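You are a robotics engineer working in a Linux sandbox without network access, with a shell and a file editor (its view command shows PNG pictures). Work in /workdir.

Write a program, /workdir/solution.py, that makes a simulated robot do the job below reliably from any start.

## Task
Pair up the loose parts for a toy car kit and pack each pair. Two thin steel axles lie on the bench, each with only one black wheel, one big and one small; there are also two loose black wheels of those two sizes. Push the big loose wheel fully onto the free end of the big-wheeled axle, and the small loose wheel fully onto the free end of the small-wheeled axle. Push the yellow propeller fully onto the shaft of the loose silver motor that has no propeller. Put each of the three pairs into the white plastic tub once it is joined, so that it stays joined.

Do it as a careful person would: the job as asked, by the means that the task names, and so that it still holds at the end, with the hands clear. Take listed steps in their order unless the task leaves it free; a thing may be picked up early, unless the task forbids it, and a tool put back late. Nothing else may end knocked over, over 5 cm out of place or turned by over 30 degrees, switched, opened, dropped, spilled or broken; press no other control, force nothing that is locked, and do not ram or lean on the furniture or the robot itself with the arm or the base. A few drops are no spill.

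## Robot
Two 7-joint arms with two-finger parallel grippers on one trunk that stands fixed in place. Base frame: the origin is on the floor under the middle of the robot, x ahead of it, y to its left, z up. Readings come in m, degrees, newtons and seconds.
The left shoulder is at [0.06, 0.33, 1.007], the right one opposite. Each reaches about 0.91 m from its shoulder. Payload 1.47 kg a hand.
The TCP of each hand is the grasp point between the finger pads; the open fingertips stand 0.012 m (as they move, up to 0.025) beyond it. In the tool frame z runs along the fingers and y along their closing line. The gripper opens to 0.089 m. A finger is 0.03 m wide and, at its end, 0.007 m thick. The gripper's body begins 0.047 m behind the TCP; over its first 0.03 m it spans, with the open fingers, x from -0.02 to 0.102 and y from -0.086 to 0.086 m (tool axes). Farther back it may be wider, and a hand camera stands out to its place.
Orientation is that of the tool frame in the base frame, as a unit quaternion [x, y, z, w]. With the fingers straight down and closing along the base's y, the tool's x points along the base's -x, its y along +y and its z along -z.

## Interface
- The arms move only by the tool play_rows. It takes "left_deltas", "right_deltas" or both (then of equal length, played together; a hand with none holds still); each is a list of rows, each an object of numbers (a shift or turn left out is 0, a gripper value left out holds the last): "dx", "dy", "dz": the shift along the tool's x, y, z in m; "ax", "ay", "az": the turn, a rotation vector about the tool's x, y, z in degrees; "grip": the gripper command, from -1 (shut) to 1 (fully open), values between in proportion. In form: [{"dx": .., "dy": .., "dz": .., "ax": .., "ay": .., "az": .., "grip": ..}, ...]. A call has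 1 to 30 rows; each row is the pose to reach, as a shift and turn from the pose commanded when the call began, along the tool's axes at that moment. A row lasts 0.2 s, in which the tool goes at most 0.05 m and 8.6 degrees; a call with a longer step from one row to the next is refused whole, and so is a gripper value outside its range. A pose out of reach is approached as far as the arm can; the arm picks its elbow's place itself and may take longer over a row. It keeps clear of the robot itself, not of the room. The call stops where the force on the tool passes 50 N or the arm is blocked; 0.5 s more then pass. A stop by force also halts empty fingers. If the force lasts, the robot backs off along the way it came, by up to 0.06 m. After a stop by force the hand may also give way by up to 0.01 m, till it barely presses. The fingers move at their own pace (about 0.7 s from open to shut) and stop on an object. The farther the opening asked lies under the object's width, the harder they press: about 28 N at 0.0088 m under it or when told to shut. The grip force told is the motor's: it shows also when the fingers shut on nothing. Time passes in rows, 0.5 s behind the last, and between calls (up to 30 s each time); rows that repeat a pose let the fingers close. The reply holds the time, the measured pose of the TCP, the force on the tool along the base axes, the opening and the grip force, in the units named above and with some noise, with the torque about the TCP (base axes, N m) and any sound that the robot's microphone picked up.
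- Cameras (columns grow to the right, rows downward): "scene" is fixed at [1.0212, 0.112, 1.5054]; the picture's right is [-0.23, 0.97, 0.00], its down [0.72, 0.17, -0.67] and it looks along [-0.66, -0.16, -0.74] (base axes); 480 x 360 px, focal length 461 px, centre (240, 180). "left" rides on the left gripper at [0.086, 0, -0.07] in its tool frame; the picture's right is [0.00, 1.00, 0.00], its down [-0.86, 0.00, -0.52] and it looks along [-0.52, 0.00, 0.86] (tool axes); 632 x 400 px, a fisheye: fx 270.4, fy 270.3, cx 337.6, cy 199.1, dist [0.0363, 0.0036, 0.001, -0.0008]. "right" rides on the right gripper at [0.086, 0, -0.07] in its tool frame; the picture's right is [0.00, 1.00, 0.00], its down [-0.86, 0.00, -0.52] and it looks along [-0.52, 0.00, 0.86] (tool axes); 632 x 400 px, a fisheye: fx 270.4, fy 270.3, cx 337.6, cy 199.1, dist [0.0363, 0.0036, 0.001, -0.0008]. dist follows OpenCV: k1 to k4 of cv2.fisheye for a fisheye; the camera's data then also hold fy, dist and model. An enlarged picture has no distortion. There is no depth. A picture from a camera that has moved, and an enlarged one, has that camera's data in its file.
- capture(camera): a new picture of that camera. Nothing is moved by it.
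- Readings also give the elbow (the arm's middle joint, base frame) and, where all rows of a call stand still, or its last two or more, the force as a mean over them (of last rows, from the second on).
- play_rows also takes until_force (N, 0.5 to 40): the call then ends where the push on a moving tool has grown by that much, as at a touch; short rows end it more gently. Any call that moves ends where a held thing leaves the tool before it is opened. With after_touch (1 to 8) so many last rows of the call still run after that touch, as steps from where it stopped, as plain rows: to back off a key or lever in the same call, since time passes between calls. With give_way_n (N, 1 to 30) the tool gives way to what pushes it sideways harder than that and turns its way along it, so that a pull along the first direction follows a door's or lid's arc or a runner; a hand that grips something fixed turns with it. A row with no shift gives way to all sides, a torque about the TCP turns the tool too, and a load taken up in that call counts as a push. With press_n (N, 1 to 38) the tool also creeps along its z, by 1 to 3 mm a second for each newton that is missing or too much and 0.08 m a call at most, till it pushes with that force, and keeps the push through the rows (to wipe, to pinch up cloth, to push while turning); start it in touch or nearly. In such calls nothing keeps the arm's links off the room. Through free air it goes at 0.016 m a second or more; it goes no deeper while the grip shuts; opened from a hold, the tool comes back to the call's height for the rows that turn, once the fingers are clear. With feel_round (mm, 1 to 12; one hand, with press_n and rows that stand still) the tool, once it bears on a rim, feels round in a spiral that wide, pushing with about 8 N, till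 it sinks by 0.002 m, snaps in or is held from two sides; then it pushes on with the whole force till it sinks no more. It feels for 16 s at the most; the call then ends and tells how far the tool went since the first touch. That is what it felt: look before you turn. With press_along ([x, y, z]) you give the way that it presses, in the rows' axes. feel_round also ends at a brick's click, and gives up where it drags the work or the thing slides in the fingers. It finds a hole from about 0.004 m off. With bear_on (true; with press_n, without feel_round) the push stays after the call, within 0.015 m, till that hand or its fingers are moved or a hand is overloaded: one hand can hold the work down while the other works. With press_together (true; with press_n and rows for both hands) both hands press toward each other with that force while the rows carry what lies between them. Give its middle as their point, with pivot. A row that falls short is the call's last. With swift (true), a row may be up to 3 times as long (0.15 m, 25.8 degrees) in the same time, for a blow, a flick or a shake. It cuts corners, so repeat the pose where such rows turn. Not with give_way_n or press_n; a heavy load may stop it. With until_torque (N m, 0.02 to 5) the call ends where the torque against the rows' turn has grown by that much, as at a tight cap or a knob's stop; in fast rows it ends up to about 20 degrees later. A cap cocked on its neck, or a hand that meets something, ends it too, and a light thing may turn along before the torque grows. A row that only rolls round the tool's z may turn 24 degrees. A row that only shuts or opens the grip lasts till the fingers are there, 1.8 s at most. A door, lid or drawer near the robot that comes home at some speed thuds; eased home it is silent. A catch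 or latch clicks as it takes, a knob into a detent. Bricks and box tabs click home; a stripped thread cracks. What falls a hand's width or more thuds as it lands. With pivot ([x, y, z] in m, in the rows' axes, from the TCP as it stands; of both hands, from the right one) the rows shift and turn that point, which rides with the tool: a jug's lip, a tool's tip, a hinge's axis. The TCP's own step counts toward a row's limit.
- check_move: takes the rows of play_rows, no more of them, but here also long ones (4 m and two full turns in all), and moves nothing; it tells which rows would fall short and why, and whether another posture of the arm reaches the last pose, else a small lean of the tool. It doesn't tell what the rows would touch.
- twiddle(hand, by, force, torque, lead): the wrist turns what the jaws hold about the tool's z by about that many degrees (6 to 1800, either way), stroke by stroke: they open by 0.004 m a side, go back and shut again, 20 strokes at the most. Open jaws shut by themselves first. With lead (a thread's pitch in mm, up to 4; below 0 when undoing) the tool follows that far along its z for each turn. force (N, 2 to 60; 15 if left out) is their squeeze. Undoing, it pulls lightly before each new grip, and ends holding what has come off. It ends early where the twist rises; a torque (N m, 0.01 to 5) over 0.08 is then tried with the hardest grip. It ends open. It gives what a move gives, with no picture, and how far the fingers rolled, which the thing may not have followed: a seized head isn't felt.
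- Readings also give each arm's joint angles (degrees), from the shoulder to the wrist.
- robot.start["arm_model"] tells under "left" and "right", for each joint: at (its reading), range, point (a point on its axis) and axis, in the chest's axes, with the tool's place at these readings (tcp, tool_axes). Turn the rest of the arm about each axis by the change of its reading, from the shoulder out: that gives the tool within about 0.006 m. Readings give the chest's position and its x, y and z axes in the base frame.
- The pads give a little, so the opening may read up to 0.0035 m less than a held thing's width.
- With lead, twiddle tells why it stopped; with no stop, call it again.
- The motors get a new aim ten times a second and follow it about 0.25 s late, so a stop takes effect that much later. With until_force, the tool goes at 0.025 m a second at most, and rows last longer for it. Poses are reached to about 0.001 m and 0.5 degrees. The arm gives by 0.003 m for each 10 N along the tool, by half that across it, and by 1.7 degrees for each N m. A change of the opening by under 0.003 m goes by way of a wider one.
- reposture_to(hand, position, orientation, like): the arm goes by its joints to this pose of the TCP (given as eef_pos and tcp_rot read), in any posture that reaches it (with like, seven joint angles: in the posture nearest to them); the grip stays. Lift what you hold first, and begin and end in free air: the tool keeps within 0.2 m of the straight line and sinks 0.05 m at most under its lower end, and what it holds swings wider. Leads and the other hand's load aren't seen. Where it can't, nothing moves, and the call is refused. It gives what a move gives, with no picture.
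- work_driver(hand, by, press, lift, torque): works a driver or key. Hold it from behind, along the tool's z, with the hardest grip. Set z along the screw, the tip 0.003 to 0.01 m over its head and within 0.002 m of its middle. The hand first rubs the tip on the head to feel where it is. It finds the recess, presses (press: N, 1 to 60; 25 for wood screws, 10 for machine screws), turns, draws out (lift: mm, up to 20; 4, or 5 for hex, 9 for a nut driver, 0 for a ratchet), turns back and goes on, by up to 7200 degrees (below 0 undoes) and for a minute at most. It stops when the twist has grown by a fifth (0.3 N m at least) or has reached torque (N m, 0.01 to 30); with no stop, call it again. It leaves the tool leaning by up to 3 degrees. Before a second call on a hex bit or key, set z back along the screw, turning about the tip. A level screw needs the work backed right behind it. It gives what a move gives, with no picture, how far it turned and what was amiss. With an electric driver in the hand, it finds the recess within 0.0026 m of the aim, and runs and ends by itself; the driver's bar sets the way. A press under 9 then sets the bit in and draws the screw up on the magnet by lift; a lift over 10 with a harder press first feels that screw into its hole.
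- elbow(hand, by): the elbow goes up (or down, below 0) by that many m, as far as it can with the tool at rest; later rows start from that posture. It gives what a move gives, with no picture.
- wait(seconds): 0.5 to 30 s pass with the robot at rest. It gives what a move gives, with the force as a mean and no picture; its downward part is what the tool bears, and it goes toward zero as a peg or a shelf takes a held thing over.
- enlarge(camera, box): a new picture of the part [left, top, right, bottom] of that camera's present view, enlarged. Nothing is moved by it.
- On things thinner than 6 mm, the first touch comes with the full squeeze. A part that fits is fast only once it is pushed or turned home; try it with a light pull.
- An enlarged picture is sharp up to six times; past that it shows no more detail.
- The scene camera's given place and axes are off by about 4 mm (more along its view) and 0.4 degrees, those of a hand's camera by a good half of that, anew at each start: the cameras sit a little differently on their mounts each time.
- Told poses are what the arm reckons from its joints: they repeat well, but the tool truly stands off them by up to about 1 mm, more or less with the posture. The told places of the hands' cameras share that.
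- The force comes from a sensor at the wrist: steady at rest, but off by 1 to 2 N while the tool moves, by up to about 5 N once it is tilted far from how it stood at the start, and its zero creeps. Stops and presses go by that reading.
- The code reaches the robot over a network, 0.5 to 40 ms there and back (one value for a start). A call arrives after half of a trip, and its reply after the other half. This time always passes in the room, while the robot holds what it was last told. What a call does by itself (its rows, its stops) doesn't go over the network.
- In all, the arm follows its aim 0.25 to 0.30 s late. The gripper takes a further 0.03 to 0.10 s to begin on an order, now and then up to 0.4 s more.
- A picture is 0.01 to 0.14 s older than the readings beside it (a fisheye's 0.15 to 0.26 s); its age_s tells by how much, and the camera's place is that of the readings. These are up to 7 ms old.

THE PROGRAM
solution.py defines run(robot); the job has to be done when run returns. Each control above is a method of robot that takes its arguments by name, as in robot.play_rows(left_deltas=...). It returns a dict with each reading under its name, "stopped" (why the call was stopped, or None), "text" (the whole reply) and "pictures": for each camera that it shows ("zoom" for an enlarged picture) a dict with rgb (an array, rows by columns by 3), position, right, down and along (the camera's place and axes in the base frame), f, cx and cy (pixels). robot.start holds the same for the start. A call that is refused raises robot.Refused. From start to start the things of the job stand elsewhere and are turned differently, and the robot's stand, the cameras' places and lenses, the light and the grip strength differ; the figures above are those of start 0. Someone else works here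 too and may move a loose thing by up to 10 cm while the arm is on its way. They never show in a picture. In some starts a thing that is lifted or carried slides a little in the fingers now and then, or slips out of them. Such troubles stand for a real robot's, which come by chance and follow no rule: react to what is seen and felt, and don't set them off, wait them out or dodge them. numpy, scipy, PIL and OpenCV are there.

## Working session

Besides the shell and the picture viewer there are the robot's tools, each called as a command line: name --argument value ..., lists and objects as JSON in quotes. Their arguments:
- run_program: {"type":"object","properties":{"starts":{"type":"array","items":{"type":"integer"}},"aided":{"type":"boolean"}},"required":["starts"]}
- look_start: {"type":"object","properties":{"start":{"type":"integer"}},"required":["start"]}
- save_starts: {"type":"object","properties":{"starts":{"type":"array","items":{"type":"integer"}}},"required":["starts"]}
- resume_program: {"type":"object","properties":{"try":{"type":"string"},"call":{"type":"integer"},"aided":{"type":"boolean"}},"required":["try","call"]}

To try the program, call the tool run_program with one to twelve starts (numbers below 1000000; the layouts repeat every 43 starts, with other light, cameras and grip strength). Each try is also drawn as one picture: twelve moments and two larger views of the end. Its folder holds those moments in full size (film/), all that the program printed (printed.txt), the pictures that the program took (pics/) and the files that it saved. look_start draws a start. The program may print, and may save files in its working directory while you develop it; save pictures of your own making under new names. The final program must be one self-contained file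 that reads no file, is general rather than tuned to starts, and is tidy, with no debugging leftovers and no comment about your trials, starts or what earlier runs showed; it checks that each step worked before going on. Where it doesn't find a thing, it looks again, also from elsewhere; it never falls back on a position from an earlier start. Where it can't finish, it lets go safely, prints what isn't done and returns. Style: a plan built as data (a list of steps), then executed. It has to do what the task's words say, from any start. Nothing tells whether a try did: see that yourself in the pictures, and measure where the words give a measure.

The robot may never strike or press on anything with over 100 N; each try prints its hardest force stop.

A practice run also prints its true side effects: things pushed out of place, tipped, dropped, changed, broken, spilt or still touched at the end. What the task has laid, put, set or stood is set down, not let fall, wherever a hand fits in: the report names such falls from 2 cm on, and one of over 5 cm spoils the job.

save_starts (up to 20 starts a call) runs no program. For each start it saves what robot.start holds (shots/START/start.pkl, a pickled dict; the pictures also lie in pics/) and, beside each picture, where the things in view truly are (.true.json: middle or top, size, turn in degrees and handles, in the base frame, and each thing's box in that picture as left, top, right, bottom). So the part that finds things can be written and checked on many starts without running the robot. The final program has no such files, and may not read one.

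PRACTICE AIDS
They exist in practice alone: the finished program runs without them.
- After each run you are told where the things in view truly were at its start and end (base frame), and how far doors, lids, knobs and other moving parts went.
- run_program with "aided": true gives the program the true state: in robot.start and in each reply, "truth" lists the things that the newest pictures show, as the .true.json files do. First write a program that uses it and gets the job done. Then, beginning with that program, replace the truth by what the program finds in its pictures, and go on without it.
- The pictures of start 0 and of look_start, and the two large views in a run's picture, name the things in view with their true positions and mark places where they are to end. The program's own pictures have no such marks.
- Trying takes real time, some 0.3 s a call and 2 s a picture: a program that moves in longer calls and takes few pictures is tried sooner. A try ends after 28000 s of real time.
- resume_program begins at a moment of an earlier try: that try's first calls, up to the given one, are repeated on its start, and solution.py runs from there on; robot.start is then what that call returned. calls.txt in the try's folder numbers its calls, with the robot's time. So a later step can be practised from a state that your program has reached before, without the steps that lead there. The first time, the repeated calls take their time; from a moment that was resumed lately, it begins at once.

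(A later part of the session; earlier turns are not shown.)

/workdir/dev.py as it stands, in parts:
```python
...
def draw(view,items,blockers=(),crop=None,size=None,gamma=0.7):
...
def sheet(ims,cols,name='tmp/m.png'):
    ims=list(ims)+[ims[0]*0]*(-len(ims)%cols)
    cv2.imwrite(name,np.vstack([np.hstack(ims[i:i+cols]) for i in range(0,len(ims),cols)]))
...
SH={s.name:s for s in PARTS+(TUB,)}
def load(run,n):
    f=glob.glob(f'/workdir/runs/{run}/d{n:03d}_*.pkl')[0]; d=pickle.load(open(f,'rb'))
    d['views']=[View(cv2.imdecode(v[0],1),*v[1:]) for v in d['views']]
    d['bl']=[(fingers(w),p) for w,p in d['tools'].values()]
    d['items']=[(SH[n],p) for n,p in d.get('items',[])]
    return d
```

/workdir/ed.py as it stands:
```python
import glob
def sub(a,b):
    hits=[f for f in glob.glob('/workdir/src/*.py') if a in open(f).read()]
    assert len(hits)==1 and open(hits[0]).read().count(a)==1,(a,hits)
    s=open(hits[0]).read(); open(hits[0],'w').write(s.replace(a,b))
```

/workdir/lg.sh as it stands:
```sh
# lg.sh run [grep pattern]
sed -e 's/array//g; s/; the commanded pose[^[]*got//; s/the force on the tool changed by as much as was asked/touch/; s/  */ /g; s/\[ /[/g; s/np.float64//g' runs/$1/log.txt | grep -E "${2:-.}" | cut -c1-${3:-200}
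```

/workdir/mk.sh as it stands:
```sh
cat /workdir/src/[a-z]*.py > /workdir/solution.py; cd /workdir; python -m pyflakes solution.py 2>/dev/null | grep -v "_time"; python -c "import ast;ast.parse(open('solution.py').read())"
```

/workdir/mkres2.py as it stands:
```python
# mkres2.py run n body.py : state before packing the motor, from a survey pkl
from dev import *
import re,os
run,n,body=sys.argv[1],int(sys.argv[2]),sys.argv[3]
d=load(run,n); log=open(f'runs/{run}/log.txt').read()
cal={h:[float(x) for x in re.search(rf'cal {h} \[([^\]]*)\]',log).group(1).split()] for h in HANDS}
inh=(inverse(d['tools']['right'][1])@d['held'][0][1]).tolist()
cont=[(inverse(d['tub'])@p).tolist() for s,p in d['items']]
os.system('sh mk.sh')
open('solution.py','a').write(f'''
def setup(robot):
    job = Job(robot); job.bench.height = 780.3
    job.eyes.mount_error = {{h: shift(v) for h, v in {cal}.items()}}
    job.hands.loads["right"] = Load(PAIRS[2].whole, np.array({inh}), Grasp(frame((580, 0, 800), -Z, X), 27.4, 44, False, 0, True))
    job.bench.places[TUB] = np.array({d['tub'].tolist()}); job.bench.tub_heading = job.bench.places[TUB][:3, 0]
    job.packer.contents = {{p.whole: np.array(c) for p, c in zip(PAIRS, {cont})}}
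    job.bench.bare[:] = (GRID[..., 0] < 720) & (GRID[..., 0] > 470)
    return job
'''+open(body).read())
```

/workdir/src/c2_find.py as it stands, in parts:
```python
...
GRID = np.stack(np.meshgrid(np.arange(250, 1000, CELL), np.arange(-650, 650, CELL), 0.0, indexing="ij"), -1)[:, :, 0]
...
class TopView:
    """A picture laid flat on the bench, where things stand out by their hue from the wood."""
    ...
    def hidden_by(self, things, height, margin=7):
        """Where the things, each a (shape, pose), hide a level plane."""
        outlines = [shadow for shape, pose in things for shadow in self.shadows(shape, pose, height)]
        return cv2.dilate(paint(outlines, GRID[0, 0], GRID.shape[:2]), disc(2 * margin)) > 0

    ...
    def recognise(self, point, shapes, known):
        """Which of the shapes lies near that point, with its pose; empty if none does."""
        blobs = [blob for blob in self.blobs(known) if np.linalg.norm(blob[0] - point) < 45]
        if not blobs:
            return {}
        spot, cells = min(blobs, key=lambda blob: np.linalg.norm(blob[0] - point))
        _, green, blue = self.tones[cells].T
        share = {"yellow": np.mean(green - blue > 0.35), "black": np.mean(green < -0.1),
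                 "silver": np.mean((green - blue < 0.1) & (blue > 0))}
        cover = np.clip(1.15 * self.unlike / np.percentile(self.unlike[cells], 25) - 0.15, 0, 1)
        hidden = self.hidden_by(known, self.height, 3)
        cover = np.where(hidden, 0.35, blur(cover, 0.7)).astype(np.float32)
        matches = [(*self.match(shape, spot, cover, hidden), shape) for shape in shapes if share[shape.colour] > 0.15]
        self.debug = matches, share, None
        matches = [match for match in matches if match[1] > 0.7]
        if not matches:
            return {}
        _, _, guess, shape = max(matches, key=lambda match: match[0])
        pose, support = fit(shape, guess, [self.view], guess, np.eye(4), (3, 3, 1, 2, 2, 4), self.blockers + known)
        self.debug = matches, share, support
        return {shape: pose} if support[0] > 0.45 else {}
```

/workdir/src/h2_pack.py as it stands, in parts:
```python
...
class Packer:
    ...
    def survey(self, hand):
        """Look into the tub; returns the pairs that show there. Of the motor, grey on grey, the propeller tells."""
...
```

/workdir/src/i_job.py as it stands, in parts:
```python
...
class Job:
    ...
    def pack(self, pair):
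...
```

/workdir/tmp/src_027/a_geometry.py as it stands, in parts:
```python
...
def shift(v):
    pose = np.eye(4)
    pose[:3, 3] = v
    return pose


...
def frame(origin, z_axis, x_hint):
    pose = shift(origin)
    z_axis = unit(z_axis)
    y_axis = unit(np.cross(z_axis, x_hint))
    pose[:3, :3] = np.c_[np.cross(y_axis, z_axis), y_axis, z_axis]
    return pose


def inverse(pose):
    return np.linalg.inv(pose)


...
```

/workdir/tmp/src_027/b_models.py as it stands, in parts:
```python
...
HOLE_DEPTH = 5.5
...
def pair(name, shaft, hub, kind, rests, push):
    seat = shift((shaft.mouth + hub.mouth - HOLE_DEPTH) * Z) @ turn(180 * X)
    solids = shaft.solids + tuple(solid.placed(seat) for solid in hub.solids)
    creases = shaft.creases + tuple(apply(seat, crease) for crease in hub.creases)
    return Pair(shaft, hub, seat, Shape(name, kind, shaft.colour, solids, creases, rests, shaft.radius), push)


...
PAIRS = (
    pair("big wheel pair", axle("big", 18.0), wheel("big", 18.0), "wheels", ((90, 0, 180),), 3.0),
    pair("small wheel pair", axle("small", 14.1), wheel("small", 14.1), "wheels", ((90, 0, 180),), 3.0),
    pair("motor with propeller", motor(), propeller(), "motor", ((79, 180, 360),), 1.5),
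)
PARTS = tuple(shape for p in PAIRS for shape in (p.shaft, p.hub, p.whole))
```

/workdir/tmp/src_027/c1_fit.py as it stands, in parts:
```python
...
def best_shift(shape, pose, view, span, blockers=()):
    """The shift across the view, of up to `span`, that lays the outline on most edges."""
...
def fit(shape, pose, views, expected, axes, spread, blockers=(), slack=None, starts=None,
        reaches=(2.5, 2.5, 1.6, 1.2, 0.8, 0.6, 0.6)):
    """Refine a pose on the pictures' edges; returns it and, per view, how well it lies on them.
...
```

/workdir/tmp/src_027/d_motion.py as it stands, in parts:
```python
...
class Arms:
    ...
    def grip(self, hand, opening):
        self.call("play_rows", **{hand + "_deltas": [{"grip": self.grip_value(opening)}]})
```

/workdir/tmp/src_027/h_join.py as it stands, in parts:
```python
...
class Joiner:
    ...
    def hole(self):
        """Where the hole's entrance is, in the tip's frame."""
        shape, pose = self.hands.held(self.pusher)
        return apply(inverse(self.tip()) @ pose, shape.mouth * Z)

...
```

View /workdir/tmp/m.png

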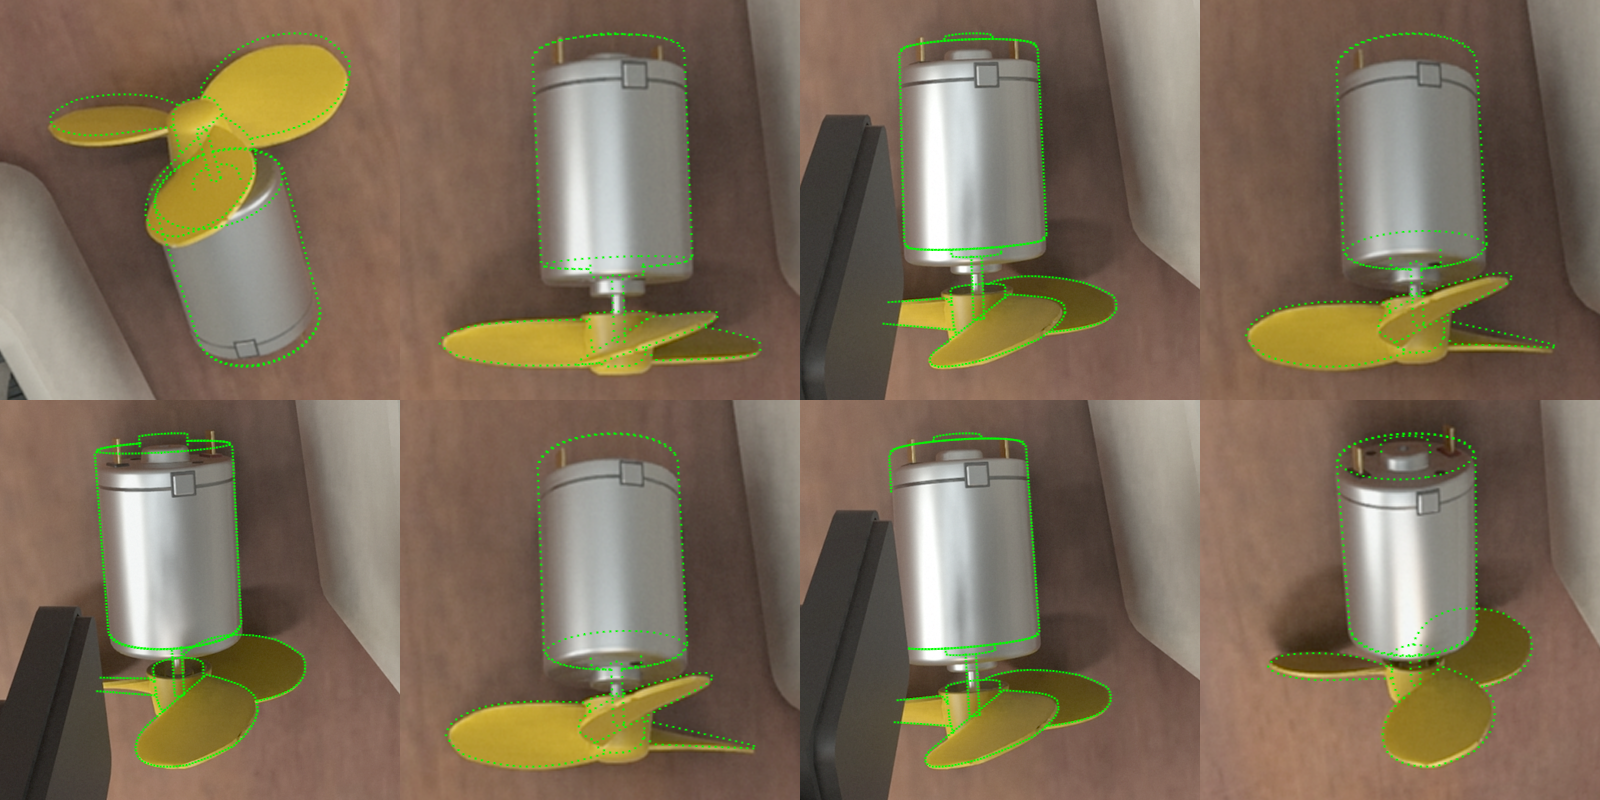

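```bash
cd /workdir && python - <<'E'
from dev import *
P=PAIRS[2]
for run,ns in (('029_start33',(2,3,4,7,8,11,12)),('030_start33',(2,3,4)),('028_start21',(45,46,47,50,51,54,55))):
  for n in ns:
    d=load(run,n)
    if not d['items'] or d['items'][0][0] is not P.whole: continue
    v=d['views'][0]; g=d['items'][0][1]
    g=frame(g[:3,3],g[:3,2],Z); ray=g[:3,3]-v.eye; g[:3,3]=v.eye+ray*(797.3-v.eye[2])/ray[2]
    sl=[0.02*np.eye(3)]
    g1=shift(best_shift(P.shaft,g,v,6,[(P.hub,g@P.seat)]+d['bl']))@g
    m,s=fit(P.shaft,g1,[v],g,np.eye(4),(5,5,.03,.3,.3,5),[(P.hub,g@P.seat)]+d['bl'],sl)
    e=frame(m[:3,3],m[:3,2],Z)@P.seat
    h,s2=max((fit(P.hub,e@shift(k*Z),[v],e,e,(.03,.03,5,.3,.3,8),[(P.shaft,m)]+d['bl'],sl) for k in (0,2,4)),key=lambda r:r[1][0])
    print(run,n,s,s2,(inverse(m)@h)[:3,3],m[2,2].round(2))
E
```

```text
029_start33 2 [0.88] [0.71] [ 0.   -0.02 29.8 ] 0.16
029_start33 3 [0.81] [0.66] [ 0.    0.   29.62] 0.18
029_start33 4 [0.85] [0.66] [-0.01  0.01 30.68] 0.11
029_start33 7 [0.84] [0.64] [ 0.   -0.   29.71] 0.18
029_start33 8 [0.78] [0.54] [-0.   -0.   30.38] 0.12
029_start33 11 [0.83] [0.64] [ 0.   -0.01 29.79] 0.19
029_start33 12 [0.89] [0.68] [-0.    0.   30.29] 0.14
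030_start33 2 [0.86] [0.73] [ 0.   -0.02 30.04] 0.18
030_start33 3 [0.74] [0.7] [ 0.   -0.   29.61] 0.19
030_start33 4 [0.7] [0.7] [ 0.   -0.   29.54] 0.19
028_start21 47 [0.77] [0.49] [-0.   -0.   28.89] 0.16
028_start21 51 [0.74] [0.44] [-0.    0.   29.64] 0.16
028_start21 55 [0.82] [0.65] [-0.    0.   29.11] 0.15
```

```bash
cd /workdir && cat > e9.py <<'E'
from ed import sub
sub('HOLE_DEPTH = 5.5\n','')
sub('def pair(name, shaft, hub, kind, rests, push):','def pair(name, shaft, hub, kind, rests, depth, push):')
sub('hub.mouth - HOLE_DEPTH) * Z)','hub.mouth - depth) * Z)')
sub('"wheels", ((90, 0, 180),), 3.0),\n    pair("small','"wheels", ((90, 0, 180),), 5.5, 3.0),\n    pair("small')
sub('"wheels", ((90, 0, 180),), 3.0),\n    pair("motor','"wheels", ((90, 0, 180),), 5.5, 3.0),\n    pair("motor')
sub('((79, 180, 360),), 1.5)','((79, 180, 360),), 8.5, 1.5)')
sub('self.hole()[2] < 2 - HOLE_DEPTH','self.hole()[2] < -ENTERED')
sub('self.hole()[2] < -2 * HOLE_DEPTH','self.hole()[2] < -OVERRUN')
sub('RUB = 2.6  ','''ENTERED = 3.5     # travel past the hole's entrance from which the shaft counts as inside
OVERRUN = 11.0    # more travel than any hole takes: a part has given way in the fingers
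RUB = 2.6  ''')
E
python e9.py && python - <<'E'
from dev import *
for run,ns in (('029_start33',(2,3,7,11,19)),('030_start33',(2,3,4)),('028_start21',(45,46,49,50,53,54))):
  for n in ns:
    d=load(run,n)
    if 'point' not in d: continue
    top=TopView(d['views'][0],d['height'],d['bl']); top.debug=None
    known=[(SH[a],p) for a,p in d.get('known',[])]
    r=top.recognise(d['point'],PARTS,known)
    print(run,n,[(k.name,p[:3,3]) for k,p in r.items()],top.debug and top.debug[2])
    if not r:
        cv2.imwrite('tmp/m.png',np.dstack([top.covered*255,top.seen*100,top.hidden_by(known,top.height,3)*255]).astype('u1')[150:350,200:400].repeat(3,0).repeat(3,1))
E
```

```text
029_start33 2 [('motor with propeller', array([ 618.67, -208.49,  798.08]))] [0.84]
029_start33 3 [('motor with propeller', array([ 616.76, -207.88,  797.3 ]))] [0.78]
029_start33 7 [('motor with propeller', array([ 615.87, -207.71,  797.33]))] [0.79]
029_start33 11 [('motor with propeller', array([ 616.06, -207.86,  797.43]))] [0.78]
029_start33 19 [] None
030_start33 2 [('motor with propeller', array([ 618.13, -209.32,  798.13]))] [0.83]
030_start33 3 [('motor with propeller', array([ 615.23, -209.21,  795.01]))] [0.73]
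030_start33 4 [('motor with propeller', array([578.25,  -2.08, 794.96]))] [0.74]
028_start21 46 [('motor with propeller', array([ 578.94, -107.28,  796.66]))] [0.69]
028_start21 50 [('motor with propeller', array([ 569.58, -107.44,  796.75]))] [0.72]
028_start21 53 [('motor with propeller', array([ 571.3 , -144.48,  798.26]))] [0.77]
028_start21 54 [('motor with propeller', array([ 571.29, -144.61,  797.36]))] [0.79]
```

View /workdir/tmp/m.png

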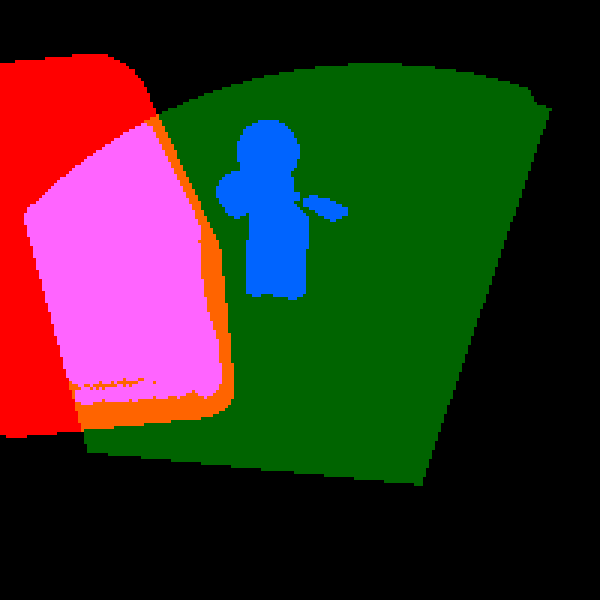

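```bash
cd /workdir && python - <<'E'
from ed import sub
sub('spot, cells = min(blobs, key=lambda blob: np.linalg.norm(blob[0] - point))','spot, cells = min(blobs, key=lambda blob: np.linalg.norm(GRID[blob[1]] - point, axis=1).min())')
from dev import *
d=load('029_start33',19)
top=TopView(d['views'][0],d['height'],d['bl']); top.debug=None
r=top.recognise(d['point'],PARTS,[(SH[a],p) for a,p in d['known']])
print([(k.name,p[:3,3]) for k,p in r.items()],top.debug[2],[(m[3].name,m[:2]) for m in top.debug[0]])
E
cat > tmp/x4.py <<'E'
def run(robot):
    job = setup(robot); p = job.packer; survey = p.survey; n = []
    def once(hand):
        r = survey(hand)
        if not n:
            n.append(1); job.arms.grip(hand, 45); job.arms.grip(hand, 0)
        return r
    p.survey = once
    job.pack(PAIRS[2])
    print("packed", job.arms.sounds)
E
python mkres2.py 028_start33 37 tmp/x4.py
```

```text
Traceback (most recent call last):
  File "<stdin>", line 7, in <module>
TypeError: 'NoneType' object is not subscriptable
```

resume_program --try "028_start33" --call 224 --aided true

```text
start 33: the program ran to its end; ended at 371 s after 18 calls; force stops 0; side effects: none; picture: runs/031_start33/film.png
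truly, at the start (base frame, m): big wheel set middle [0.598, 0.05, 0.798], turned -90.0 degrees; tub for flat batteries middle [0.638, -0.3, 0.815], turned 96.0 degrees; small wheel set middle [0.647, -0.15, 0.794], turned -90.0 degrees; can motor middle [0.637, 0.17, 0.794], turned -90.0 degrees; big pull-off wheel middle [0.54, -0.07, 0.785], turned -90.0 degrees; small pull-off wheel middle [0.54, 0.15, 0.785], turned -90.0 degrees; yellow propeller middle [0.682, -0.045, 0.785], turned -90.0 degrees
truly, at the end (base frame, m): big wheel set middle [0.662, -0.292, 0.8], turned 5.0 degrees; tub for flat batteries middle [0.638, -0.3, 0.815], turned 96.0 degrees; small wheel set middle [0.626, -0.295, 0.796], turned 10.0 degrees; can motor middle [0.639, -0.291, 0.809], turned -85.0 degrees; yellow propeller middle [0.614, -0.294, 0.818], turned -117.0 degrees; small pull-off wheel middle [0.62, -0.261, 0.796], turned 10.0 degrees; big pull-off wheel middle [0.659, -0.258, 0.8], turned 5.0 degrees; kitchen scale tare button middle [0.779, -0.34, 0.799], slid to -0.0 (shut 0.0, open 0.002); battery clip middle [0.803, 0.349, 0.806], turned -139.0 degrees
truly, parts that move: red switch rocker turns from -12 (shut) to 12 (open) degrees: -12 at the start, -12 to -12 on the way, -12 at the end; battery test key slides from 0 (shut) to 3 (open) mm: -0 at the start, -0 to -0 on the way, -0 at the end; pink car propeller turns from 0 (shut) to 360 (open) degrees: -0 at the start, -0 to -0 on the way, -0 at the end; rear car wheels turns from 0 (shut) to 360 (open) degrees: -0.1 at the start, -0.1 to -0.1 on the way, -0.1 at the end; front car wheels turns from 0 (shut) to 360 (open) degrees: -0.1 at the start, -0.1 to -0.1 on the way, -0.1 at the end; kitchen scale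 tare button slides from 0 (shut) to 2 (open) mm: -0 at the start, -0 to -0 on the way, -0 at the end
The motor with propeller slipped out of the fingers over the tub.
packed ['thud']
```

```bash
cd /workdir && python - <<'E'
from dev import *
d=load('029_start33',19)
top=TopView(d['views'][0],d['height'],d['bl'])
print(d['point'],[(b[0],np.linalg.norm(b[0]-d['point'])) for b in top.blobs([(SH[a],p) for a,p in d['known']])])
E
python - <<'E'
from ed import sub
sub('''        blobs = [blob for blob in self.blobs(known) if np.linalg.norm(blob[0] - point) < 45]
        if not blobs:
            return {}
        spot, cells = min(blobs, key=lambda blob: np.linalg.norm(GRID[blob[1]] - point, axis=1).min())
''','''        closeness = np.maximum(35 - np.linalg.norm(GRID - point * (X + Y), axis=2), 0)
        blobs = [blob for blob in self.blobs(known) if closeness[blob[1]].any()]
        if not blobs:
            return {}
        spot, cells = max(blobs, key=lambda blob: closeness[blob[1]].sum())
''')
from dev import *
d=load('029_start33',19)
top=TopView(d['views'][0],d['height'],d['bl']); top.debug=None
r=top.recognise(d['point'],PARTS,[(SH[a],p) for a,p in d['known']])
print([(k.name,p[:3,3]) for k,p in r.items()],top.debug[2],[(m[3].name,m[:2]) for m in top.debug[0]])
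E
sh mk.sh
```

```text
[ 621.58 -208.65  797.32] [(array([ 579.25, -216.12,  780.3 ]), np.float64(46.22738291833558)), (array([ 578.17, -187.88,  780.3 ]), np.float64(51.03872191656357))]
[('motor with propeller', array([ 617.44, -207.81,  797.11]))] [0.78] [('motor with propeller', (np.float32(1595.4119), np.float32(0.8632843)))]
```

run_program --starts '[34,35,36,37,38,39,40,41,42]' --aided true

```text
start 34: the program ran to its end; ended at 379 s after 246 calls; force stops 0; side effects: none; picture: runs/032_start34/film.png
truly, at the start (base frame, m): big wheel set middle [0.598, 0.15, 0.798], turned -90.0 degrees; tub for flat batteries middle [0.67, -0.239, 0.815], turned -165.0 degrees; small wheel set middle [0.647, -0.05, 0.794], turned -90.0 degrees; can motor middle [0.637, 0.27, 0.794], turned -90.0 degrees; big pull-off wheel middle [0.54, 0.03, 0.785], turned -90.0 degrees; small pull-off wheel middle [0.54, 0.25, 0.785], turned -90.0 degrees
truly, at the end (base frame, m): big wheel set middle [0.667, -0.218, 0.8], turned -73.0 degrees; tub for flat batteries middle [0.671, -0.241, 0.815], turned -165.0 degrees; small wheel set middle [0.68, -0.266, 0.796], turned -72.0 degrees; can motor middle [0.684, -0.246, 0.804], turned -1.0 degrees; yellow propeller middle [0.686, -0.269, 0.817], turned 16.0 degrees; small pull-off wheel middle [0.713, -0.256, 0.796], turned -72.0 degrees; big pull-off wheel middle [0.699, -0.207, 0.8], turned 108.0 degrees
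truly, parts that move: red switch rocker turns from -12 (shut) to 12 (open) degrees: -12 at the start, -12 to -12 on the way, -12 at the end; front car wheels turns from 0 (shut) to 360 (open) degrees: -0.1 at the start, -0.1 to -0.1 on the way, -0.1 at the end; rear car wheels turns from 0 (shut) to 360 (open) degrees: -0.1 at the start, -0.1 to -0.1 on the way, -0.1 at the end; pink car propeller turns from 0 (shut) to 360 (open) degrees: -0 at the start, -0 to -0 on the way, -0 at the end; battery test key slides from 0 (shut) to 3 (open) mm: -0 at the start, -0 to -0 on the way, -0 at the end; tester needle turns from 0 (shut) to 80 (open) degrees: 0 at the start, 0 to 0 on the way, 0 at the end; kitchen scale tare button slides from 0 (shut) to 2 (open) mm: -0 at the start, -0 to -0 on the way, -0 at the end; wired switch rocker turns from -12 (shut) to 12 (open) degrees: -12 at the start, -12 to -12 on the way, -12 at the end
All three pairs are joined and lie in the tub.

start 35: the program ran to its end; ended at 410 s after 275 calls; force stops 0; side effects: none; picture: runs/032_start35/film.png
truly, at the start (base frame, m): big wheel set middle [0.548, 0.1, 0.798], turned -90.0 degrees; tub for flat batteries middle [0.582, -0.264, 0.815], turned 163.0 degrees; small wheel set middle [0.597, -0.1, 0.794], turned -90.0 degrees; can motor middle [0.587, 0.22, 0.794], turned -90.0 degrees; big pull-off wheel middle [0.49, -0.02, 0.785], turned -90.0 degrees; small pull-off wheel middle [0.49, 0.2, 0.785], turned -90.0 degrees; yellow propeller middle [0.632, 0.005, 0.785], turned -90.0 degrees
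truly, at the end (base frame, m): big wheel set middle [0.589, -0.245, 0.8], turned 73.0 degrees; tub for flat batteries middle [0.586, -0.266, 0.815], turned 163.0 degrees; small wheel set middle [0.57, -0.287, 0.796], turned 78.0 degrees; can motor middle [0.575, -0.268, 0.804], turned 130.0 degrees; small pull-off wheel middle [0.536, -0.28, 0.796], turned -102.0 degrees; yellow propeller middle [0.568, -0.293, 0.811], turned 148.0 degrees; big pull-off wheel middle [0.556, -0.235, 0.8], turned 73.0 degrees; kitchen scale tare button middle [0.729, -0.29, 0.799], slid to -0.0 (shut 0.0, open 0.002); front car wheels middle [0.754, 0.387, 0.794], turned to -0.1 degrees (shut 0.0, open 360.0); fan car middle [0.774, 0.367, 0.82], turned -139.0 degrees; rear car wheels middle [0.784, 0.36, 0.798], turned to -0.1 degrees (shut 0.0, open 360.0); pink car propeller middle [0.81, 0.341, 0.831], turned to -0.0 degrees (shut 0.0, open 360.0)
truly, parts that move: red switch rocker turns from -12 (shut) to 12 (open) degrees: -12 at the start, -12 to -12 on the way, -12 at the end; battery test key slides from 0 (shut) to 3 (open) mm: -0 at the start, -0 to -0 on the way, -0 at the end; front car wheels turns from 0 (shut) to 360 (open) degrees: -0.1 at the start, -0.1 to -0.1 on the way, -0.1 at the end; pink car propeller turns from 0 (shut) to 360 (open) degrees: -0 at the start, -0 to -0 on the way, -0 at the end; rear car wheels turns from 0 (shut) to 360 (open) degrees: -0.1 at the start, -0.1 to -0.1 on the way, -0.1 at the end; tester needle turns from 0 (shut) to 80 (open) degrees: 0 at the start, 0 to 0 on the way, 0 at the end; kitchen scale tare button slides from 0 (shut) to 2 (open) mm: -0 at the start, -0 to -0 on the way, -0 at the end; wired switch rocker turns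 from -12 (shut) to 12 (open) degrees: -12 at the start, -12 to -12 on the way, -12 at the end
join and pack the motor with propeller: stopped in row 8 (right hand): the held thing left the tool; the commanded pose is now the measured one
All three pairs are joined and lie in the tub.

start 36: the program ran to its end; ended at 378 s after 246 calls; force stops 0; side effects: none; picture: runs/032_start36/film.png
truly, at the start (base frame, m): big wheel set middle [0.598, 0.1, 0.798], turned -90.0 degrees; tub for flat batteries middle [0.663, -0.249, 0.815], turned 79.0 degrees; small wheel set middle [0.647, -0.1, 0.794], turned -90.0 degrees; can motor middle [0.637, 0.22, 0.794], turned -90.0 degrees; small pull-off wheel middle [0.54, 0.2, 0.785], turned -90.0 degrees; big pull-off wheel middle [0.54, -0.02, 0.785], turned -90.0 degrees
truly, at the end (base frame, m): big wheel set middle [0.636, -0.239, 0.8], turned -9.0 degrees; tub for flat batteries middle [0.659, -0.248, 0.815], turned 80.0 degrees; small wheel set middle [0.688, -0.25, 0.796], turned -10.0 degrees; can motor middle [0.653, -0.245, 0.806], turned -111.0 degrees; yellow propeller middle [0.634, -0.231, 0.819], turned -88.0 degrees; big pull-off wheel middle [0.641, -0.205, 0.8], turned 171.0 degrees; small pull-off wheel middle [0.694, -0.216, 0.796], turned -10.0 degrees; kitchen scale tare button middle [0.779, -0.29, 0.799], slid to -0.0 (shut 0.0, open 0.002); battery clip middle [0.803, 0.399, 0.806], turned -139.0 degrees
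truly, parts that move: front car wheels turns from 0 (shut) to 360 (open) degrees: -0.1 at the start, -0.1 to -0.1 on the way, -0.1 at the end; pink car propeller turns from 0 (shut) to 360 (open) degrees: -0 at the start, -0 to -0 on the way, -0 at the end; rear car wheels turns from 0 (shut) to 360 (open) degrees: -0.1 at the start, -0.1 to -0.1 on the way, -0.1 at the end; red switch rocker turns from -12 (shut) to 12 (open) degrees: -12 at the start, -12 to -12 on the way, -12 at the end; battery test key slides from 0 (shut) to 3 (open) mm: -0 at the start, -0 to -0 on the way, -0 at the end; tester needle turns from 0 (shut) to 80 (open) degrees: 0 at the start, 0 to 0 on the way, 0 at the end; kitchen scale tare button slides from 0 (shut) to 2 (open) mm: -0 at the start, -0 to -0 on the way, -0 at the end; wired switch rocker turns from -12 (shut) to 12 (open) degrees: -12 at the start, -12 to -12 on the way, -12 at the end
All three pairs are joined and lie in the tub.

start 37: the program ran to its end; ended at 356 s after 243 calls; force stops 0; side effects: none; picture: runs/032_start37/film.png
truly, at the start (base frame, m): big wheel set middle [0.598, 0.15, 0.798], turned -90.0 degrees; tub for flat batteries middle [0.598, -0.219, 0.815], turned 75.0 degrees; small wheel set middle [0.648, -0.05, 0.794], turned -90.0 degrees; can motor middle [0.637, 0.27, 0.794], turned -90.0 degrees; small pull-off wheel middle [0.54, 0.25, 0.785], turned -90.0 degrees; big pull-off wheel middle [0.54, 0.03, 0.785], turned -90.0 degrees
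truly, at the end (base frame, m): big wheel set middle [0.582, -0.204, 0.8], turned -7.0 degrees; tub for flat batteries middle [0.598, -0.219, 0.815], turned 75.0 degrees; small wheel set middle [0.622, -0.217, 0.796], turned -15.0 degrees; can motor middle [0.598, -0.209, 0.809], turned -112.0 degrees; yellow propeller middle [0.577, -0.194, 0.816], turned -95.0 degrees; big pull-off wheel middle [0.586, -0.17, 0.8], turned -7.0 degrees; small pull-off wheel middle [0.631, -0.183, 0.796], turned -15.0 degrees
truly, parts that move: battery test key slides from 0 (shut) to 3 (open) mm: -0 at the start, -0 to -0 on the way, -0 at the end; front car wheels turns from 0 (shut) to 360 (open) degrees: -0.1 at the start, -0.1 to -0.1 on the way, -0.1 at the end; pink car propeller turns from 0 (shut) to 360 (open) degrees: -0 at the start, -0 to -0 on the way, -0 at the end; rear car wheels turns from 0 (shut) to 360 (open) degrees: -0.1 at the start, -0.1 to -0.1 on the way, -0.1 at the end; red switch rocker turns from -12 (shut) to 12 (open) degrees: -12 at the start, -12 to -12 on the way, -12 at the end; tester needle turns from 0 (shut) to 80 (open) degrees: 0 at the start, 0 to 0 on the way, 0 at the end; kitchen scale tare button slides from 0 (shut) to 2 (open) mm: -0 at the start, -0 to -0 on the way, -0 at the end; wired switch rocker turns from -12 (shut) to 12 (open) degrees: -12 at the start, -12 to -12 on the way, -12 at the end
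All three pairs are joined and lie in the tub.

start 38: the program ran to its end; ended at 373 s after 240 calls; force stops 0; side effects: none; picture: runs/032_start38/film.png
truly, at the start (base frame, m): big wheel set middle [0.598, 0.1, 0.798], turned -90.0 degrees; tub for flat batteries middle [0.576, -0.218, 0.815], turned 142.0 degrees; small wheel set middle [0.647, -0.1, 0.794], turned -90.0 degrees; can motor middle [0.637, 0.22, 0.794], turned -90.0 degrees; small pull-off wheel middle [0.54, 0.2, 0.785], turned -90.0 degrees; big pull-off wheel middle [0.54, -0.02, 0.785], turned -90.0 degrees
truly, at the end (base frame, m): big wheel set middle [0.59, -0.206, 0.8], turned 52.0 degrees; tub for flat batteries middle [0.579, -0.221, 0.815], turned 142.0 degrees; small wheel set middle [0.556, -0.238, 0.796], turned 54.0 degrees; can motor middle [0.57, -0.226, 0.804], turned -50.0 degrees; yellow propeller middle [0.55, -0.239, 0.815], turned -33.0 degrees; small pull-off wheel middle [0.528, -0.218, 0.796], turned -126.0 degrees; big pull-off wheel middle [0.563, -0.185, 0.8], turned 52.0 degrees; kitchen scale tare button middle [0.779, -0.29, 0.799], slid to -0.0 (shut 0.0, open 0.002); battery clip middle [0.803, 0.399, 0.806], turned -139.0 degrees
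truly, parts that move: front car wheels turns from 0 (shut) to 360 (open) degrees: -0.1 at the start, -0.1 to -0.1 on the way, -0.1 at the end; pink car propeller turns from 0 (shut) to 360 (open) degrees: -0 at the start, -0 to -0 on the way, -0 at the end; rear car wheels turns from 0 (shut) to 360 (open) degrees: -0.1 at the start, -0.1 to -0.1 on the way, -0.1 at the end; red switch rocker turns from -12 (shut) to 12 (open) degrees: -12 at the start, -12 to -12 on the way, -12 at the end; battery test key slides from 0 (shut) to 3 (open) mm: -0 at the start, -0 to -0 on the way, -0 at the end; tester needle turns from 0 (shut) to 80 (open) degrees: 0 at the start, 0 to 0 on the way, 0 at the end; kitchen scale tare button slides from 0 (shut) to 2 (open) mm: -0 at the start, -0 to -0 on the way, -0 at the end; wired switch rocker turns from -12 (shut) to 12 (open) degrees: -12 at the start, -12 to -12 on the way, -12 at the end
All three pairs are joined and lie in the tub.

start 39: the program ran to its end; ended at 400 s after 267 calls; force stops 0; side effects: none; picture: runs/032_start39/film.png
truly, at the start (base frame, m): big wheel set middle [0.648, 0.1, 0.798], turned -90.0 degrees; tub for flat batteries middle [0.647, -0.285, 0.815], turned -56.0 degrees; small wheel set middle [0.697, -0.1, 0.794], turned -90.0 degrees; can motor middle [0.687, 0.22, 0.794], turned -90.0 degrees; big pull-off wheel middle [0.59, -0.02, 0.785], turned -90.0 degrees; small pull-off wheel middle [0.59, 0.2, 0.785], turned -90.0 degrees
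truly, at the end (base frame, m): big wheel set middle [0.663, -0.274, 0.8], turned 34.0 degrees; tub for flat batteries middle [0.647, -0.285, 0.815], turned -56.0 degrees; small wheel set middle [0.628, -0.29, 0.796], turned 23.0 degrees; can motor middle [0.654, -0.275, 0.815], turned -48.0 degrees; yellow propeller middle [0.636, -0.294, 0.822], turned -107.0 degrees; small pull-off wheel middle [0.614, -0.258, 0.796], turned -157.0 degrees; big pull-off wheel middle [0.644, -0.245, 0.8], turned 34.0 degrees
truly, parts that move: front car wheels turns from 0 (shut) to 360 (open) degrees: -0.1 at the start, -0.1 to -0.1 on the way, -0.1 at the end; rear car wheels turns from 0 (shut) to 360 (open) degrees: -0.1 at the start, -0.1 to -0.1 on the way, -0.1 at the end; pink car propeller turns from 0 (shut) to 360 (open) degrees: -0 at the start, -0 to -0 on the way, -0 at the end; red switch rocker turns from -12 (shut) to 12 (open) degrees: -12 at the start, -12 to -12 on the way, -12 at the end; battery test key slides from 0 (shut) to 3 (open) mm: -0 at the start, -0 to -0 on the way, -0 at the end; kitchen scale tare button slides from 0 (shut) to 2 (open) mm: -0 at the start, -0 to -0 on the way, -0 at the end; wired switch rocker turns from -12 (shut) to 12 (open) degrees: -12 at the start, -12 to -12 on the way, -12 at the end
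All three pairs are joined and lie in the tub.

start 40: the program ran to its end; ended at 385 s after 245 calls; force stops 0; side effects: none; picture: runs/032_start40/film.png
truly, at the start (base frame, m): big wheel set middle [0.598, 0.15, 0.798], turned -90.0 degrees; tub for flat batteries middle [0.598, -0.221, 0.815], turned 33.0 degrees; small wheel set middle [0.647, -0.05, 0.794], turned -90.0 degrees; can motor middle [0.637, 0.27, 0.794], turned -90.0 degrees; small pull-off wheel middle [0.54, 0.25, 0.785], turned -90.0 degrees; big pull-off wheel middle [0.54, 0.03, 0.785], turned -90.0 degrees
truly, at the end (base frame, m): big wheel set middle [0.593, -0.202, 0.8], turned -57.0 degrees; tub for flat batteries middle [0.599, -0.222, 0.815], turned 34.0 degrees; small wheel set middle [0.609, -0.239, 0.796], turned 130.0 degrees; can motor middle [0.606, -0.224, 0.809], turned 34.0 degrees; small pull-off wheel middle [0.582, -0.262, 0.796], turned 130.0 degrees; yellow propeller middle [0.616, -0.248, 0.813], turned 42.0 degrees; big pull-off wheel middle [0.622, -0.183, 0.8], turned -57.0 degrees
truly, parts that move: front car wheels turns from 0 (shut) to 360 (open) degrees: -0.1 at the start, -0.1 to -0.1 on the way, -0.1 at the end; rear car wheels turns from 0 (shut) to 360 (open) degrees: -0.1 at the start, -0.1 to -0.1 on the way, -0.1 at the end; pink car propeller turns from 0 (shut) to 360 (open) degrees: -0 at the start, -0 to -0 on the way, -0 at the end; battery test key slides from 0 (shut) to 3 (open) mm: -0 at the start, -0 to -0 on the way, -0 at the end; tester needle turns from 0 (shut) to 80 (open) degrees: 0 at the start, 0 to 0 on the way, 0 at the end; red switch rocker turns from -12 (shut) to 12 (open) degrees: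 -12 at the start, -12 to -12 on the way, -12 at the end; kitchen scale tare button slides from 0 (shut) to 2 (open) mm: -0 at the start, -0 to -0 on the way, -0 at the end; wired switch rocker turns from -12 (shut) to 12 (open) degrees: -12 at the start, -12 to -12 on the way, -12 at the end
All three pairs are joined and lie in the tub.

start 41: the program ran to its end; ended at 1495 s after 876 calls; force stops 0; side effects: none; picture: runs/032_start41/film.png
truly, at the start (base frame, m): big wheel set middle [0.648, 0.15, 0.798], turned -90.0 degrees; tub for flat batteries middle [0.568, -0.14, 0.815], turned -138.0 degrees; small wheel set middle [0.697, -0.05, 0.794], turned -90.0 degrees; can motor middle [0.687, 0.27, 0.794], turned -90.0 degrees; small pull-off wheel middle [0.59, 0.25, 0.785], turned -90.0 degrees; big pull-off wheel middle [0.59, 0.03, 0.785], turned -90.0 degrees
truly, at the end (base frame, m): big wheel set middle [0.556, -0.126, 0.8], turned -49.0 degrees; tub for flat batteries middle [0.565, -0.145, 0.815], turned -140.0 degrees; small wheel set middle [0.58, -0.154, 0.796], turned -51.0 degrees; can motor middle [0.577, -0.138, 0.809], turned 39.0 degrees; yellow propeller middle [0.597, -0.155, 0.816], turned -125.0 degrees; small pull-off wheel middle [0.607, -0.133, 0.796], turned -51.0 degrees; big pull-off wheel middle [0.583, -0.103, 0.8], turned -49.0 degrees
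truly, parts that move: front car wheels turns from 0 (shut) to 360 (open) degrees: -0.1 at the start, -0.1 to -0.1 on the way, -0.1 at the end; rear car wheels turns from 0 (shut) to 360 (open) degrees: -0.1 at the start, -0.1 to -0.1 on the way, -0.1 at the end; pink car propeller turns from 0 (shut) to 360 (open) degrees: -0 at the start, -0 to -0 on the way, -0 at the end; battery test key slides from 0 (shut) to 3 (open) mm: -0 at the start, -0 to -0 on the way, -0 at the end; kitchen scale tare button slides from 0 (shut) to 2 (open) mm: -0 at the start, -0 to -0 on the way, -0 at the end; red switch rocker turns from -12 (shut) to 12 (open) degrees: -12 at the start, -12 to -12 on the way, -12 at the end; wired switch rocker turns from -12 (shut) to 12 (open) degrees: -12 at the start, -12 to -12 on the way, -12 at the end
join and pack the motor with propeller: stopped in row 10 (left hand): the held thing left the tool; the commanded pose is now the measured one
join and pack the motor with propeller: stopped in row 2 (right hand): the held thing left the tool; the commanded pose is now the measured one
join and pack the motor with propeller: the propeller does not go on
join and pack the motor with propeller: the propeller does not go on
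join and pack the motor with propeller: stopped in row 7 (right hand): the held thing left the tool; the commanded pose is now the measured one
join and pack the motor with propeller: the propeller does not go on
join and pack the motor with propeller: the propeller does not go on
All three pairs are joined and lie in the tub.

start 42: the program ran to its end; ended at 371 s after 244 calls; force stops 0; side effects: none; picture: runs/032_start42/film.png
truly, at the start (base frame, m): big wheel set middle [0.598, 0.1, 0.798], turned -90.0 degrees; tub for flat batteries middle [0.535, -0.171, 0.815], turned -74.0 degrees; small wheel set middle [0.647, -0.1, 0.794], turned -90.0 degrees; can motor middle [0.637, 0.22, 0.794], turned -90.0 degrees; big pull-off wheel middle [0.54, -0.02, 0.785], turned -90.0 degrees; small pull-off wheel middle [0.54, 0.2, 0.785], turned -90.0 degrees
truly, at the end (base frame, m): big wheel set middle [0.557, -0.161, 0.8], turned 16.0 degrees; tub for flat batteries middle [0.534, -0.172, 0.815], turned -74.0 degrees; small wheel set middle [0.509, -0.173, 0.796], turned 22.0 degrees; can motor middle [0.528, -0.17, 0.804], turned -83.0 degrees; yellow propeller middle [0.504, -0.169, 0.813], turned -67.0 degrees; small pull-off wheel middle [0.496, -0.141, 0.796], turned 22.0 degrees; big pull-off wheel middle [0.547, -0.128, 0.8], turned 16.0 degrees; kitchen scale tare button middle [0.779, -0.29, 0.799], slid to -0.0 (shut 0.0, open 0.002); battery clip middle [0.803, 0.399, 0.806], turned -139.0 degrees
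truly, parts that move: front car wheels turns from 0 (shut) to 360 (open) degrees: -0.1 at the start, -0.1 to -0.1 on the way, -0.1 at the end; rear car wheels turns from 0 (shut) to 360 (open) degrees: -0.1 at the start, -0.1 to -0.1 on the way, -0.1 at the end; pink car propeller turns from 0 (shut) to 360 (open) degrees: -0 at the start, -0 to -0 on the way, -0 at the end; battery test key slides from 0 (shut) to 3 (open) mm: -0 at the start, -0 to -0 on the way, -0 at the end; red switch rocker turns from -12 (shut) to 12 (open) degrees: -12 at the start, -12 to -12 on the way, -12 at the end; tester needle turns from 0 (shut) to 80 (open) degrees: 0 at the start, 0 to 0 on the way, 0 at the end; kitchen scale tare button slides from 0 (shut) to 2 (open) mm: -0 at the start, -0 to -0 on the way, -0 at the end; wired switch rocker turns from -12 (shut) to 12 (open) degrees: -12 at the start, -12 to -12 on the way, -12 at the end
All three pairs are joined and lie in the tub.
```

```bash
cd /workdir && sh lg.sh 032_start41 'take left prop|TROUBLE|press|set down' 200 | cut -c1-175; sh lg.sh 032_start41 'measure' 30 | tr '\n' ' ' | sed 's/measure//g; s/hole [^ ]*//g' | cut -c1-900; echo; sh lg.sh 032_start41 'probe' 60 | sed -n '4,16p;60,200p' | tail -30
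```

```text
[122] press True [(-1.0, -4.9), (1.6, -4.6), (2.3, -4.7)] ['snap']
[215] press True [(-1.1, -5.0), (1.6, -4.9)] ['snap']
[275] set down left [594.6 2.5 807.2]
[298] take left propeller None w 60.8 bench 779.8 (6, ([-0.97, 0.23]), ([-4.62, -1.26, 16.15]))
[302] TROUBLE stopped in row 10 (left hand): the held thing left the tool; the commanded pose is now the measured one ['run', 'carry_out', 'pick_up', 'carry', 'follow']
[340] take left propeller None w 61.6 bench 779.8 (0, ([0.8, -0.6]), ([-10.2 , -1.26, 14.06]))
[366] TROUBLE stopped in row 2 (right hand): the held thing left the tool; the commanded pose is now the measured one ['join', 'meet', 'carry', 'glide', 'follow']
[375] set down left [581.1 314.5 801.3]
[418] take left propeller None w 61.2 bench 779.8 (0, ([0.79, -0.61]), ([-10.69, -1.26, 13.86]))
[573] TROUBLE the propeller does not go on ['<module>', 'run', 'carry_out', 'join', 'join']
[583] set down left [583.9 314.9 801.1]
[598] set down right [577.8 -3.3 808.6]
[641] take left propeller None w 61.6 bench 779.8 (0, ([-0.95, -0.31]), ([-9.74, -1.26, 14.04]))
[804] TROUBLE the propeller does not go on ['<module>', 'run', 'carry_out', 'join', 'join']
[817] set down left [565.5 318.2 801.1]
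[831] set down right [575.2 -2.8 807.3]
[867] take left propeller None w 61.6 bench 779.8 (0, ([-0.98, -0.22]), ([-9.92, -1.26, 13.95]))
[892] TROUBLE stopped in row 7 (right hand): the held thing left the tool; the commanded pose is now the measured one ['carry_out', 'join', 'meet', 'carry', 'follow']
[906] set down left [582.6 320.6 801.1]
[952] take left propeller None w 61.6 bench 779.8 (0, ([0.66, -0.75]), ([-10.33, -1.26, 13.95]))
[1110] TROUBLE the propeller does not go on ['<module>', 'run', 'carry_out', 'join', 'join']
[1118] TROUBLE stopped in row 3 (left hand): the held thing left the tool; the commanded pose is now the measured one ['<lambda>', 'set_down', 'carry', 'glide', 'follow']
[1118] set down left RAISED [584.4 324.7 883.5]
[1133] set down right [575.6 -1.9 808. ]
[1178] take left propeller None w 61.6 bench 779.8 (0, ([-0.84, 0.54]), ([-9.49, -1.26, 13.97]))
[1346] TROUBLE the propeller does not go on ['<module>', 'run', 'carry_out', 'join', 'join']
[1352] TROUBLE stopped in row 10 (left hand): the held thing left the tool; the commanded pose is now the measured one ['let_go', '<lambda>', 'set_down', 'carry', 'follow']
[1352] set down left RAISED [644.2 173.5 900.3]
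[1368] set down right [577.6 -3.9 807.8]
[1409] take left propeller None w 60.8 bench 779.8 (0, ([0.9 , 0.44]), ([-10.41, -1.26, 13.93]))
[1451] press True [(-0.7, -6.4), (2.6, -6.2)] ['snap']
[103]  d011  [202]  d018  [204]  d019   [302] call play_rows stopped i [302] TROUBLE stopped in row 1 [366] call play_rows stopped i [366] TROUBLE stopped in row 2 [448]  d039  [472]  d040   [498]  d041   [523]  d042  [550]  d043  [674]  d050   [676]  d051   [702]  d052  [727]  d053   [754]  d054  [779]  d055   [892] call play_rows stopped i [892] TROUBLE stopped in row 7 [982]  d068   [984]  d069   [1010]  d070  [1035]  d071  [1062]  d072  [1087]  d073  [1118] call play_rows stopped  [1118] TROUBLE stopped in row  [1212]  d080  [1239]  d081  [1266]  d082  [1294]  d083  [1321]  d084  [1352] call play_rows stopped  [1352] TROUBLE stopped in row  [1440]  d091  

[502] probe True [0.07 0.44 1.82] []
[508] probe True [-0.03 -0.08 1.56] []
[515] probe True [-0.23 0.33 1.65] []
[521] probe True [-0.32 -0.91 1.38] []
[529] probe True [0.41 0.46 1.78] []
[1092] probe True [0.52 0.16 1.72] []
[1098] probe True [-0.43 0.2 1.84] []
[1104] probe True [-0.65 -0.78 1.76] []
[1110] probe True [0.37 0.2 1.82] []
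[1218] probe True [0.31 0.3 1.83] []
[1224] probe True [-0.01 0.05 1.91] []
[1231] probe True [-0.27 -0.48 1.66] []
[1237] probe True [-0.67 -0.07 1.75] []
[1246] probe True [0.05 0.22 1.45] []
[1252] probe True [-0.3 -0.1 1.67] []
[1258] probe True [-0.3 -0.52 1.58] []
[1264] probe True [0.2 0.15 1.5 ] []
[1273] probe True [0.71 -0.01 1.74] []
[1279] probe True [-0.04 -0.11 2.16] []
[1286] probe True [-0.69 -0.12 1.94] []
[1292] probe True [0.11 -0.17 1.85] []
[1301] probe True [0.4 -0.04 1.54] []
[1307] probe True [-0.4 -0.24 1.43] []
[1313] probe True [-0.6 -0.27 1.57] []
[1319] probe True [-0.05 -0.15 1.6 ] []
[1328] probe True [0.81 0.84 1.88] []
[1334] probe True [-0.14 -0.42 1.75] []
[1340] probe True [-0.69 -0.52 1.82] []
[1346] probe True [0.76 -0.09 1.89] []
[1447] probe True [-0.48 -0.26 -6.4 ] ['snap']
```

```bash
cd /workdir && sh lg.sh 032_start41 "see.*propeller" 130 | head -6; sh lg.sh 032_start41 "see.*propeller" 130 | tail -2; python - <<'E'
from dev import *
import re
log=open('runs/032_start41/log.txt').read()
ns=[int(x) for x in re.findall(r"see d(\d+) .*'propeller'",log)]
ims=[]
for n in ns[:4]+ns[-2:]:
    d=load('032_start41',n); ims.append(draw(d['views'][0],d['items'],d['bl'],crop=1.1,size=300))
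for n in (39,91):
    d=load('032_start41',n)
    for v in d['views']: ims.append(draw(v,d['items'][:1],d['bl'],crop=1.0,size=300))
sheet(ims,5)
E
```

```text
[48] see d008 [737. 53.] [('propeller', ([730.5, 50.3, 785.6]), ([0.01, 0. , -1. ]))] [0.73] [('propeller', 1150, 0.98)]
[286] see d026 [731. 50.] [('propeller', ([730.4, 50. , 786.6]), ([0. , 0.01, -1. ]))] [0.79] [('propeller', 1166, 0.99)]
[316] see d029 [649. 122.] [('propeller', ([644.9, 123.9, 787.5]), ([-0.01, 0. , -1. ]))] [0.84] [('propeller', 1126, 0.99)]
[329] see d031 [645. 124.] [('propeller', ([644.3, 121.6, 785.6]), ([-0.01, 0.03, -1. ]))] [0.79] [('propeller', 1149, 0.97)]
[394] see d034 [577. 326.] [('propeller', ([573.7, 323.3, 786.4]), ([-0. , 0.02, -1. ]))] [0.81] [('propeller', 1170, 0.98)]
[408] see d037 [574. 323.] [('propeller', ([572.6, 321. , 786.5]), ([-0.02, 0.03, -1. ]))] [0.8] [('propeller', 1189, 0.97)]
[1382] see d087 [631. 49.] [('propeller', ([628.5, 52.4, 786.1]), ([0.01, 0. , -1. ]))] [0.78] [('propeller', 1139, 0.99)]
[1398] see d089 [628. 52.] [('propeller', ([629.3, 49. , 786.5]), ([-0.03, -0. , -1. ]))] [0.82] [('propeller', 1152, 0.98)]
```

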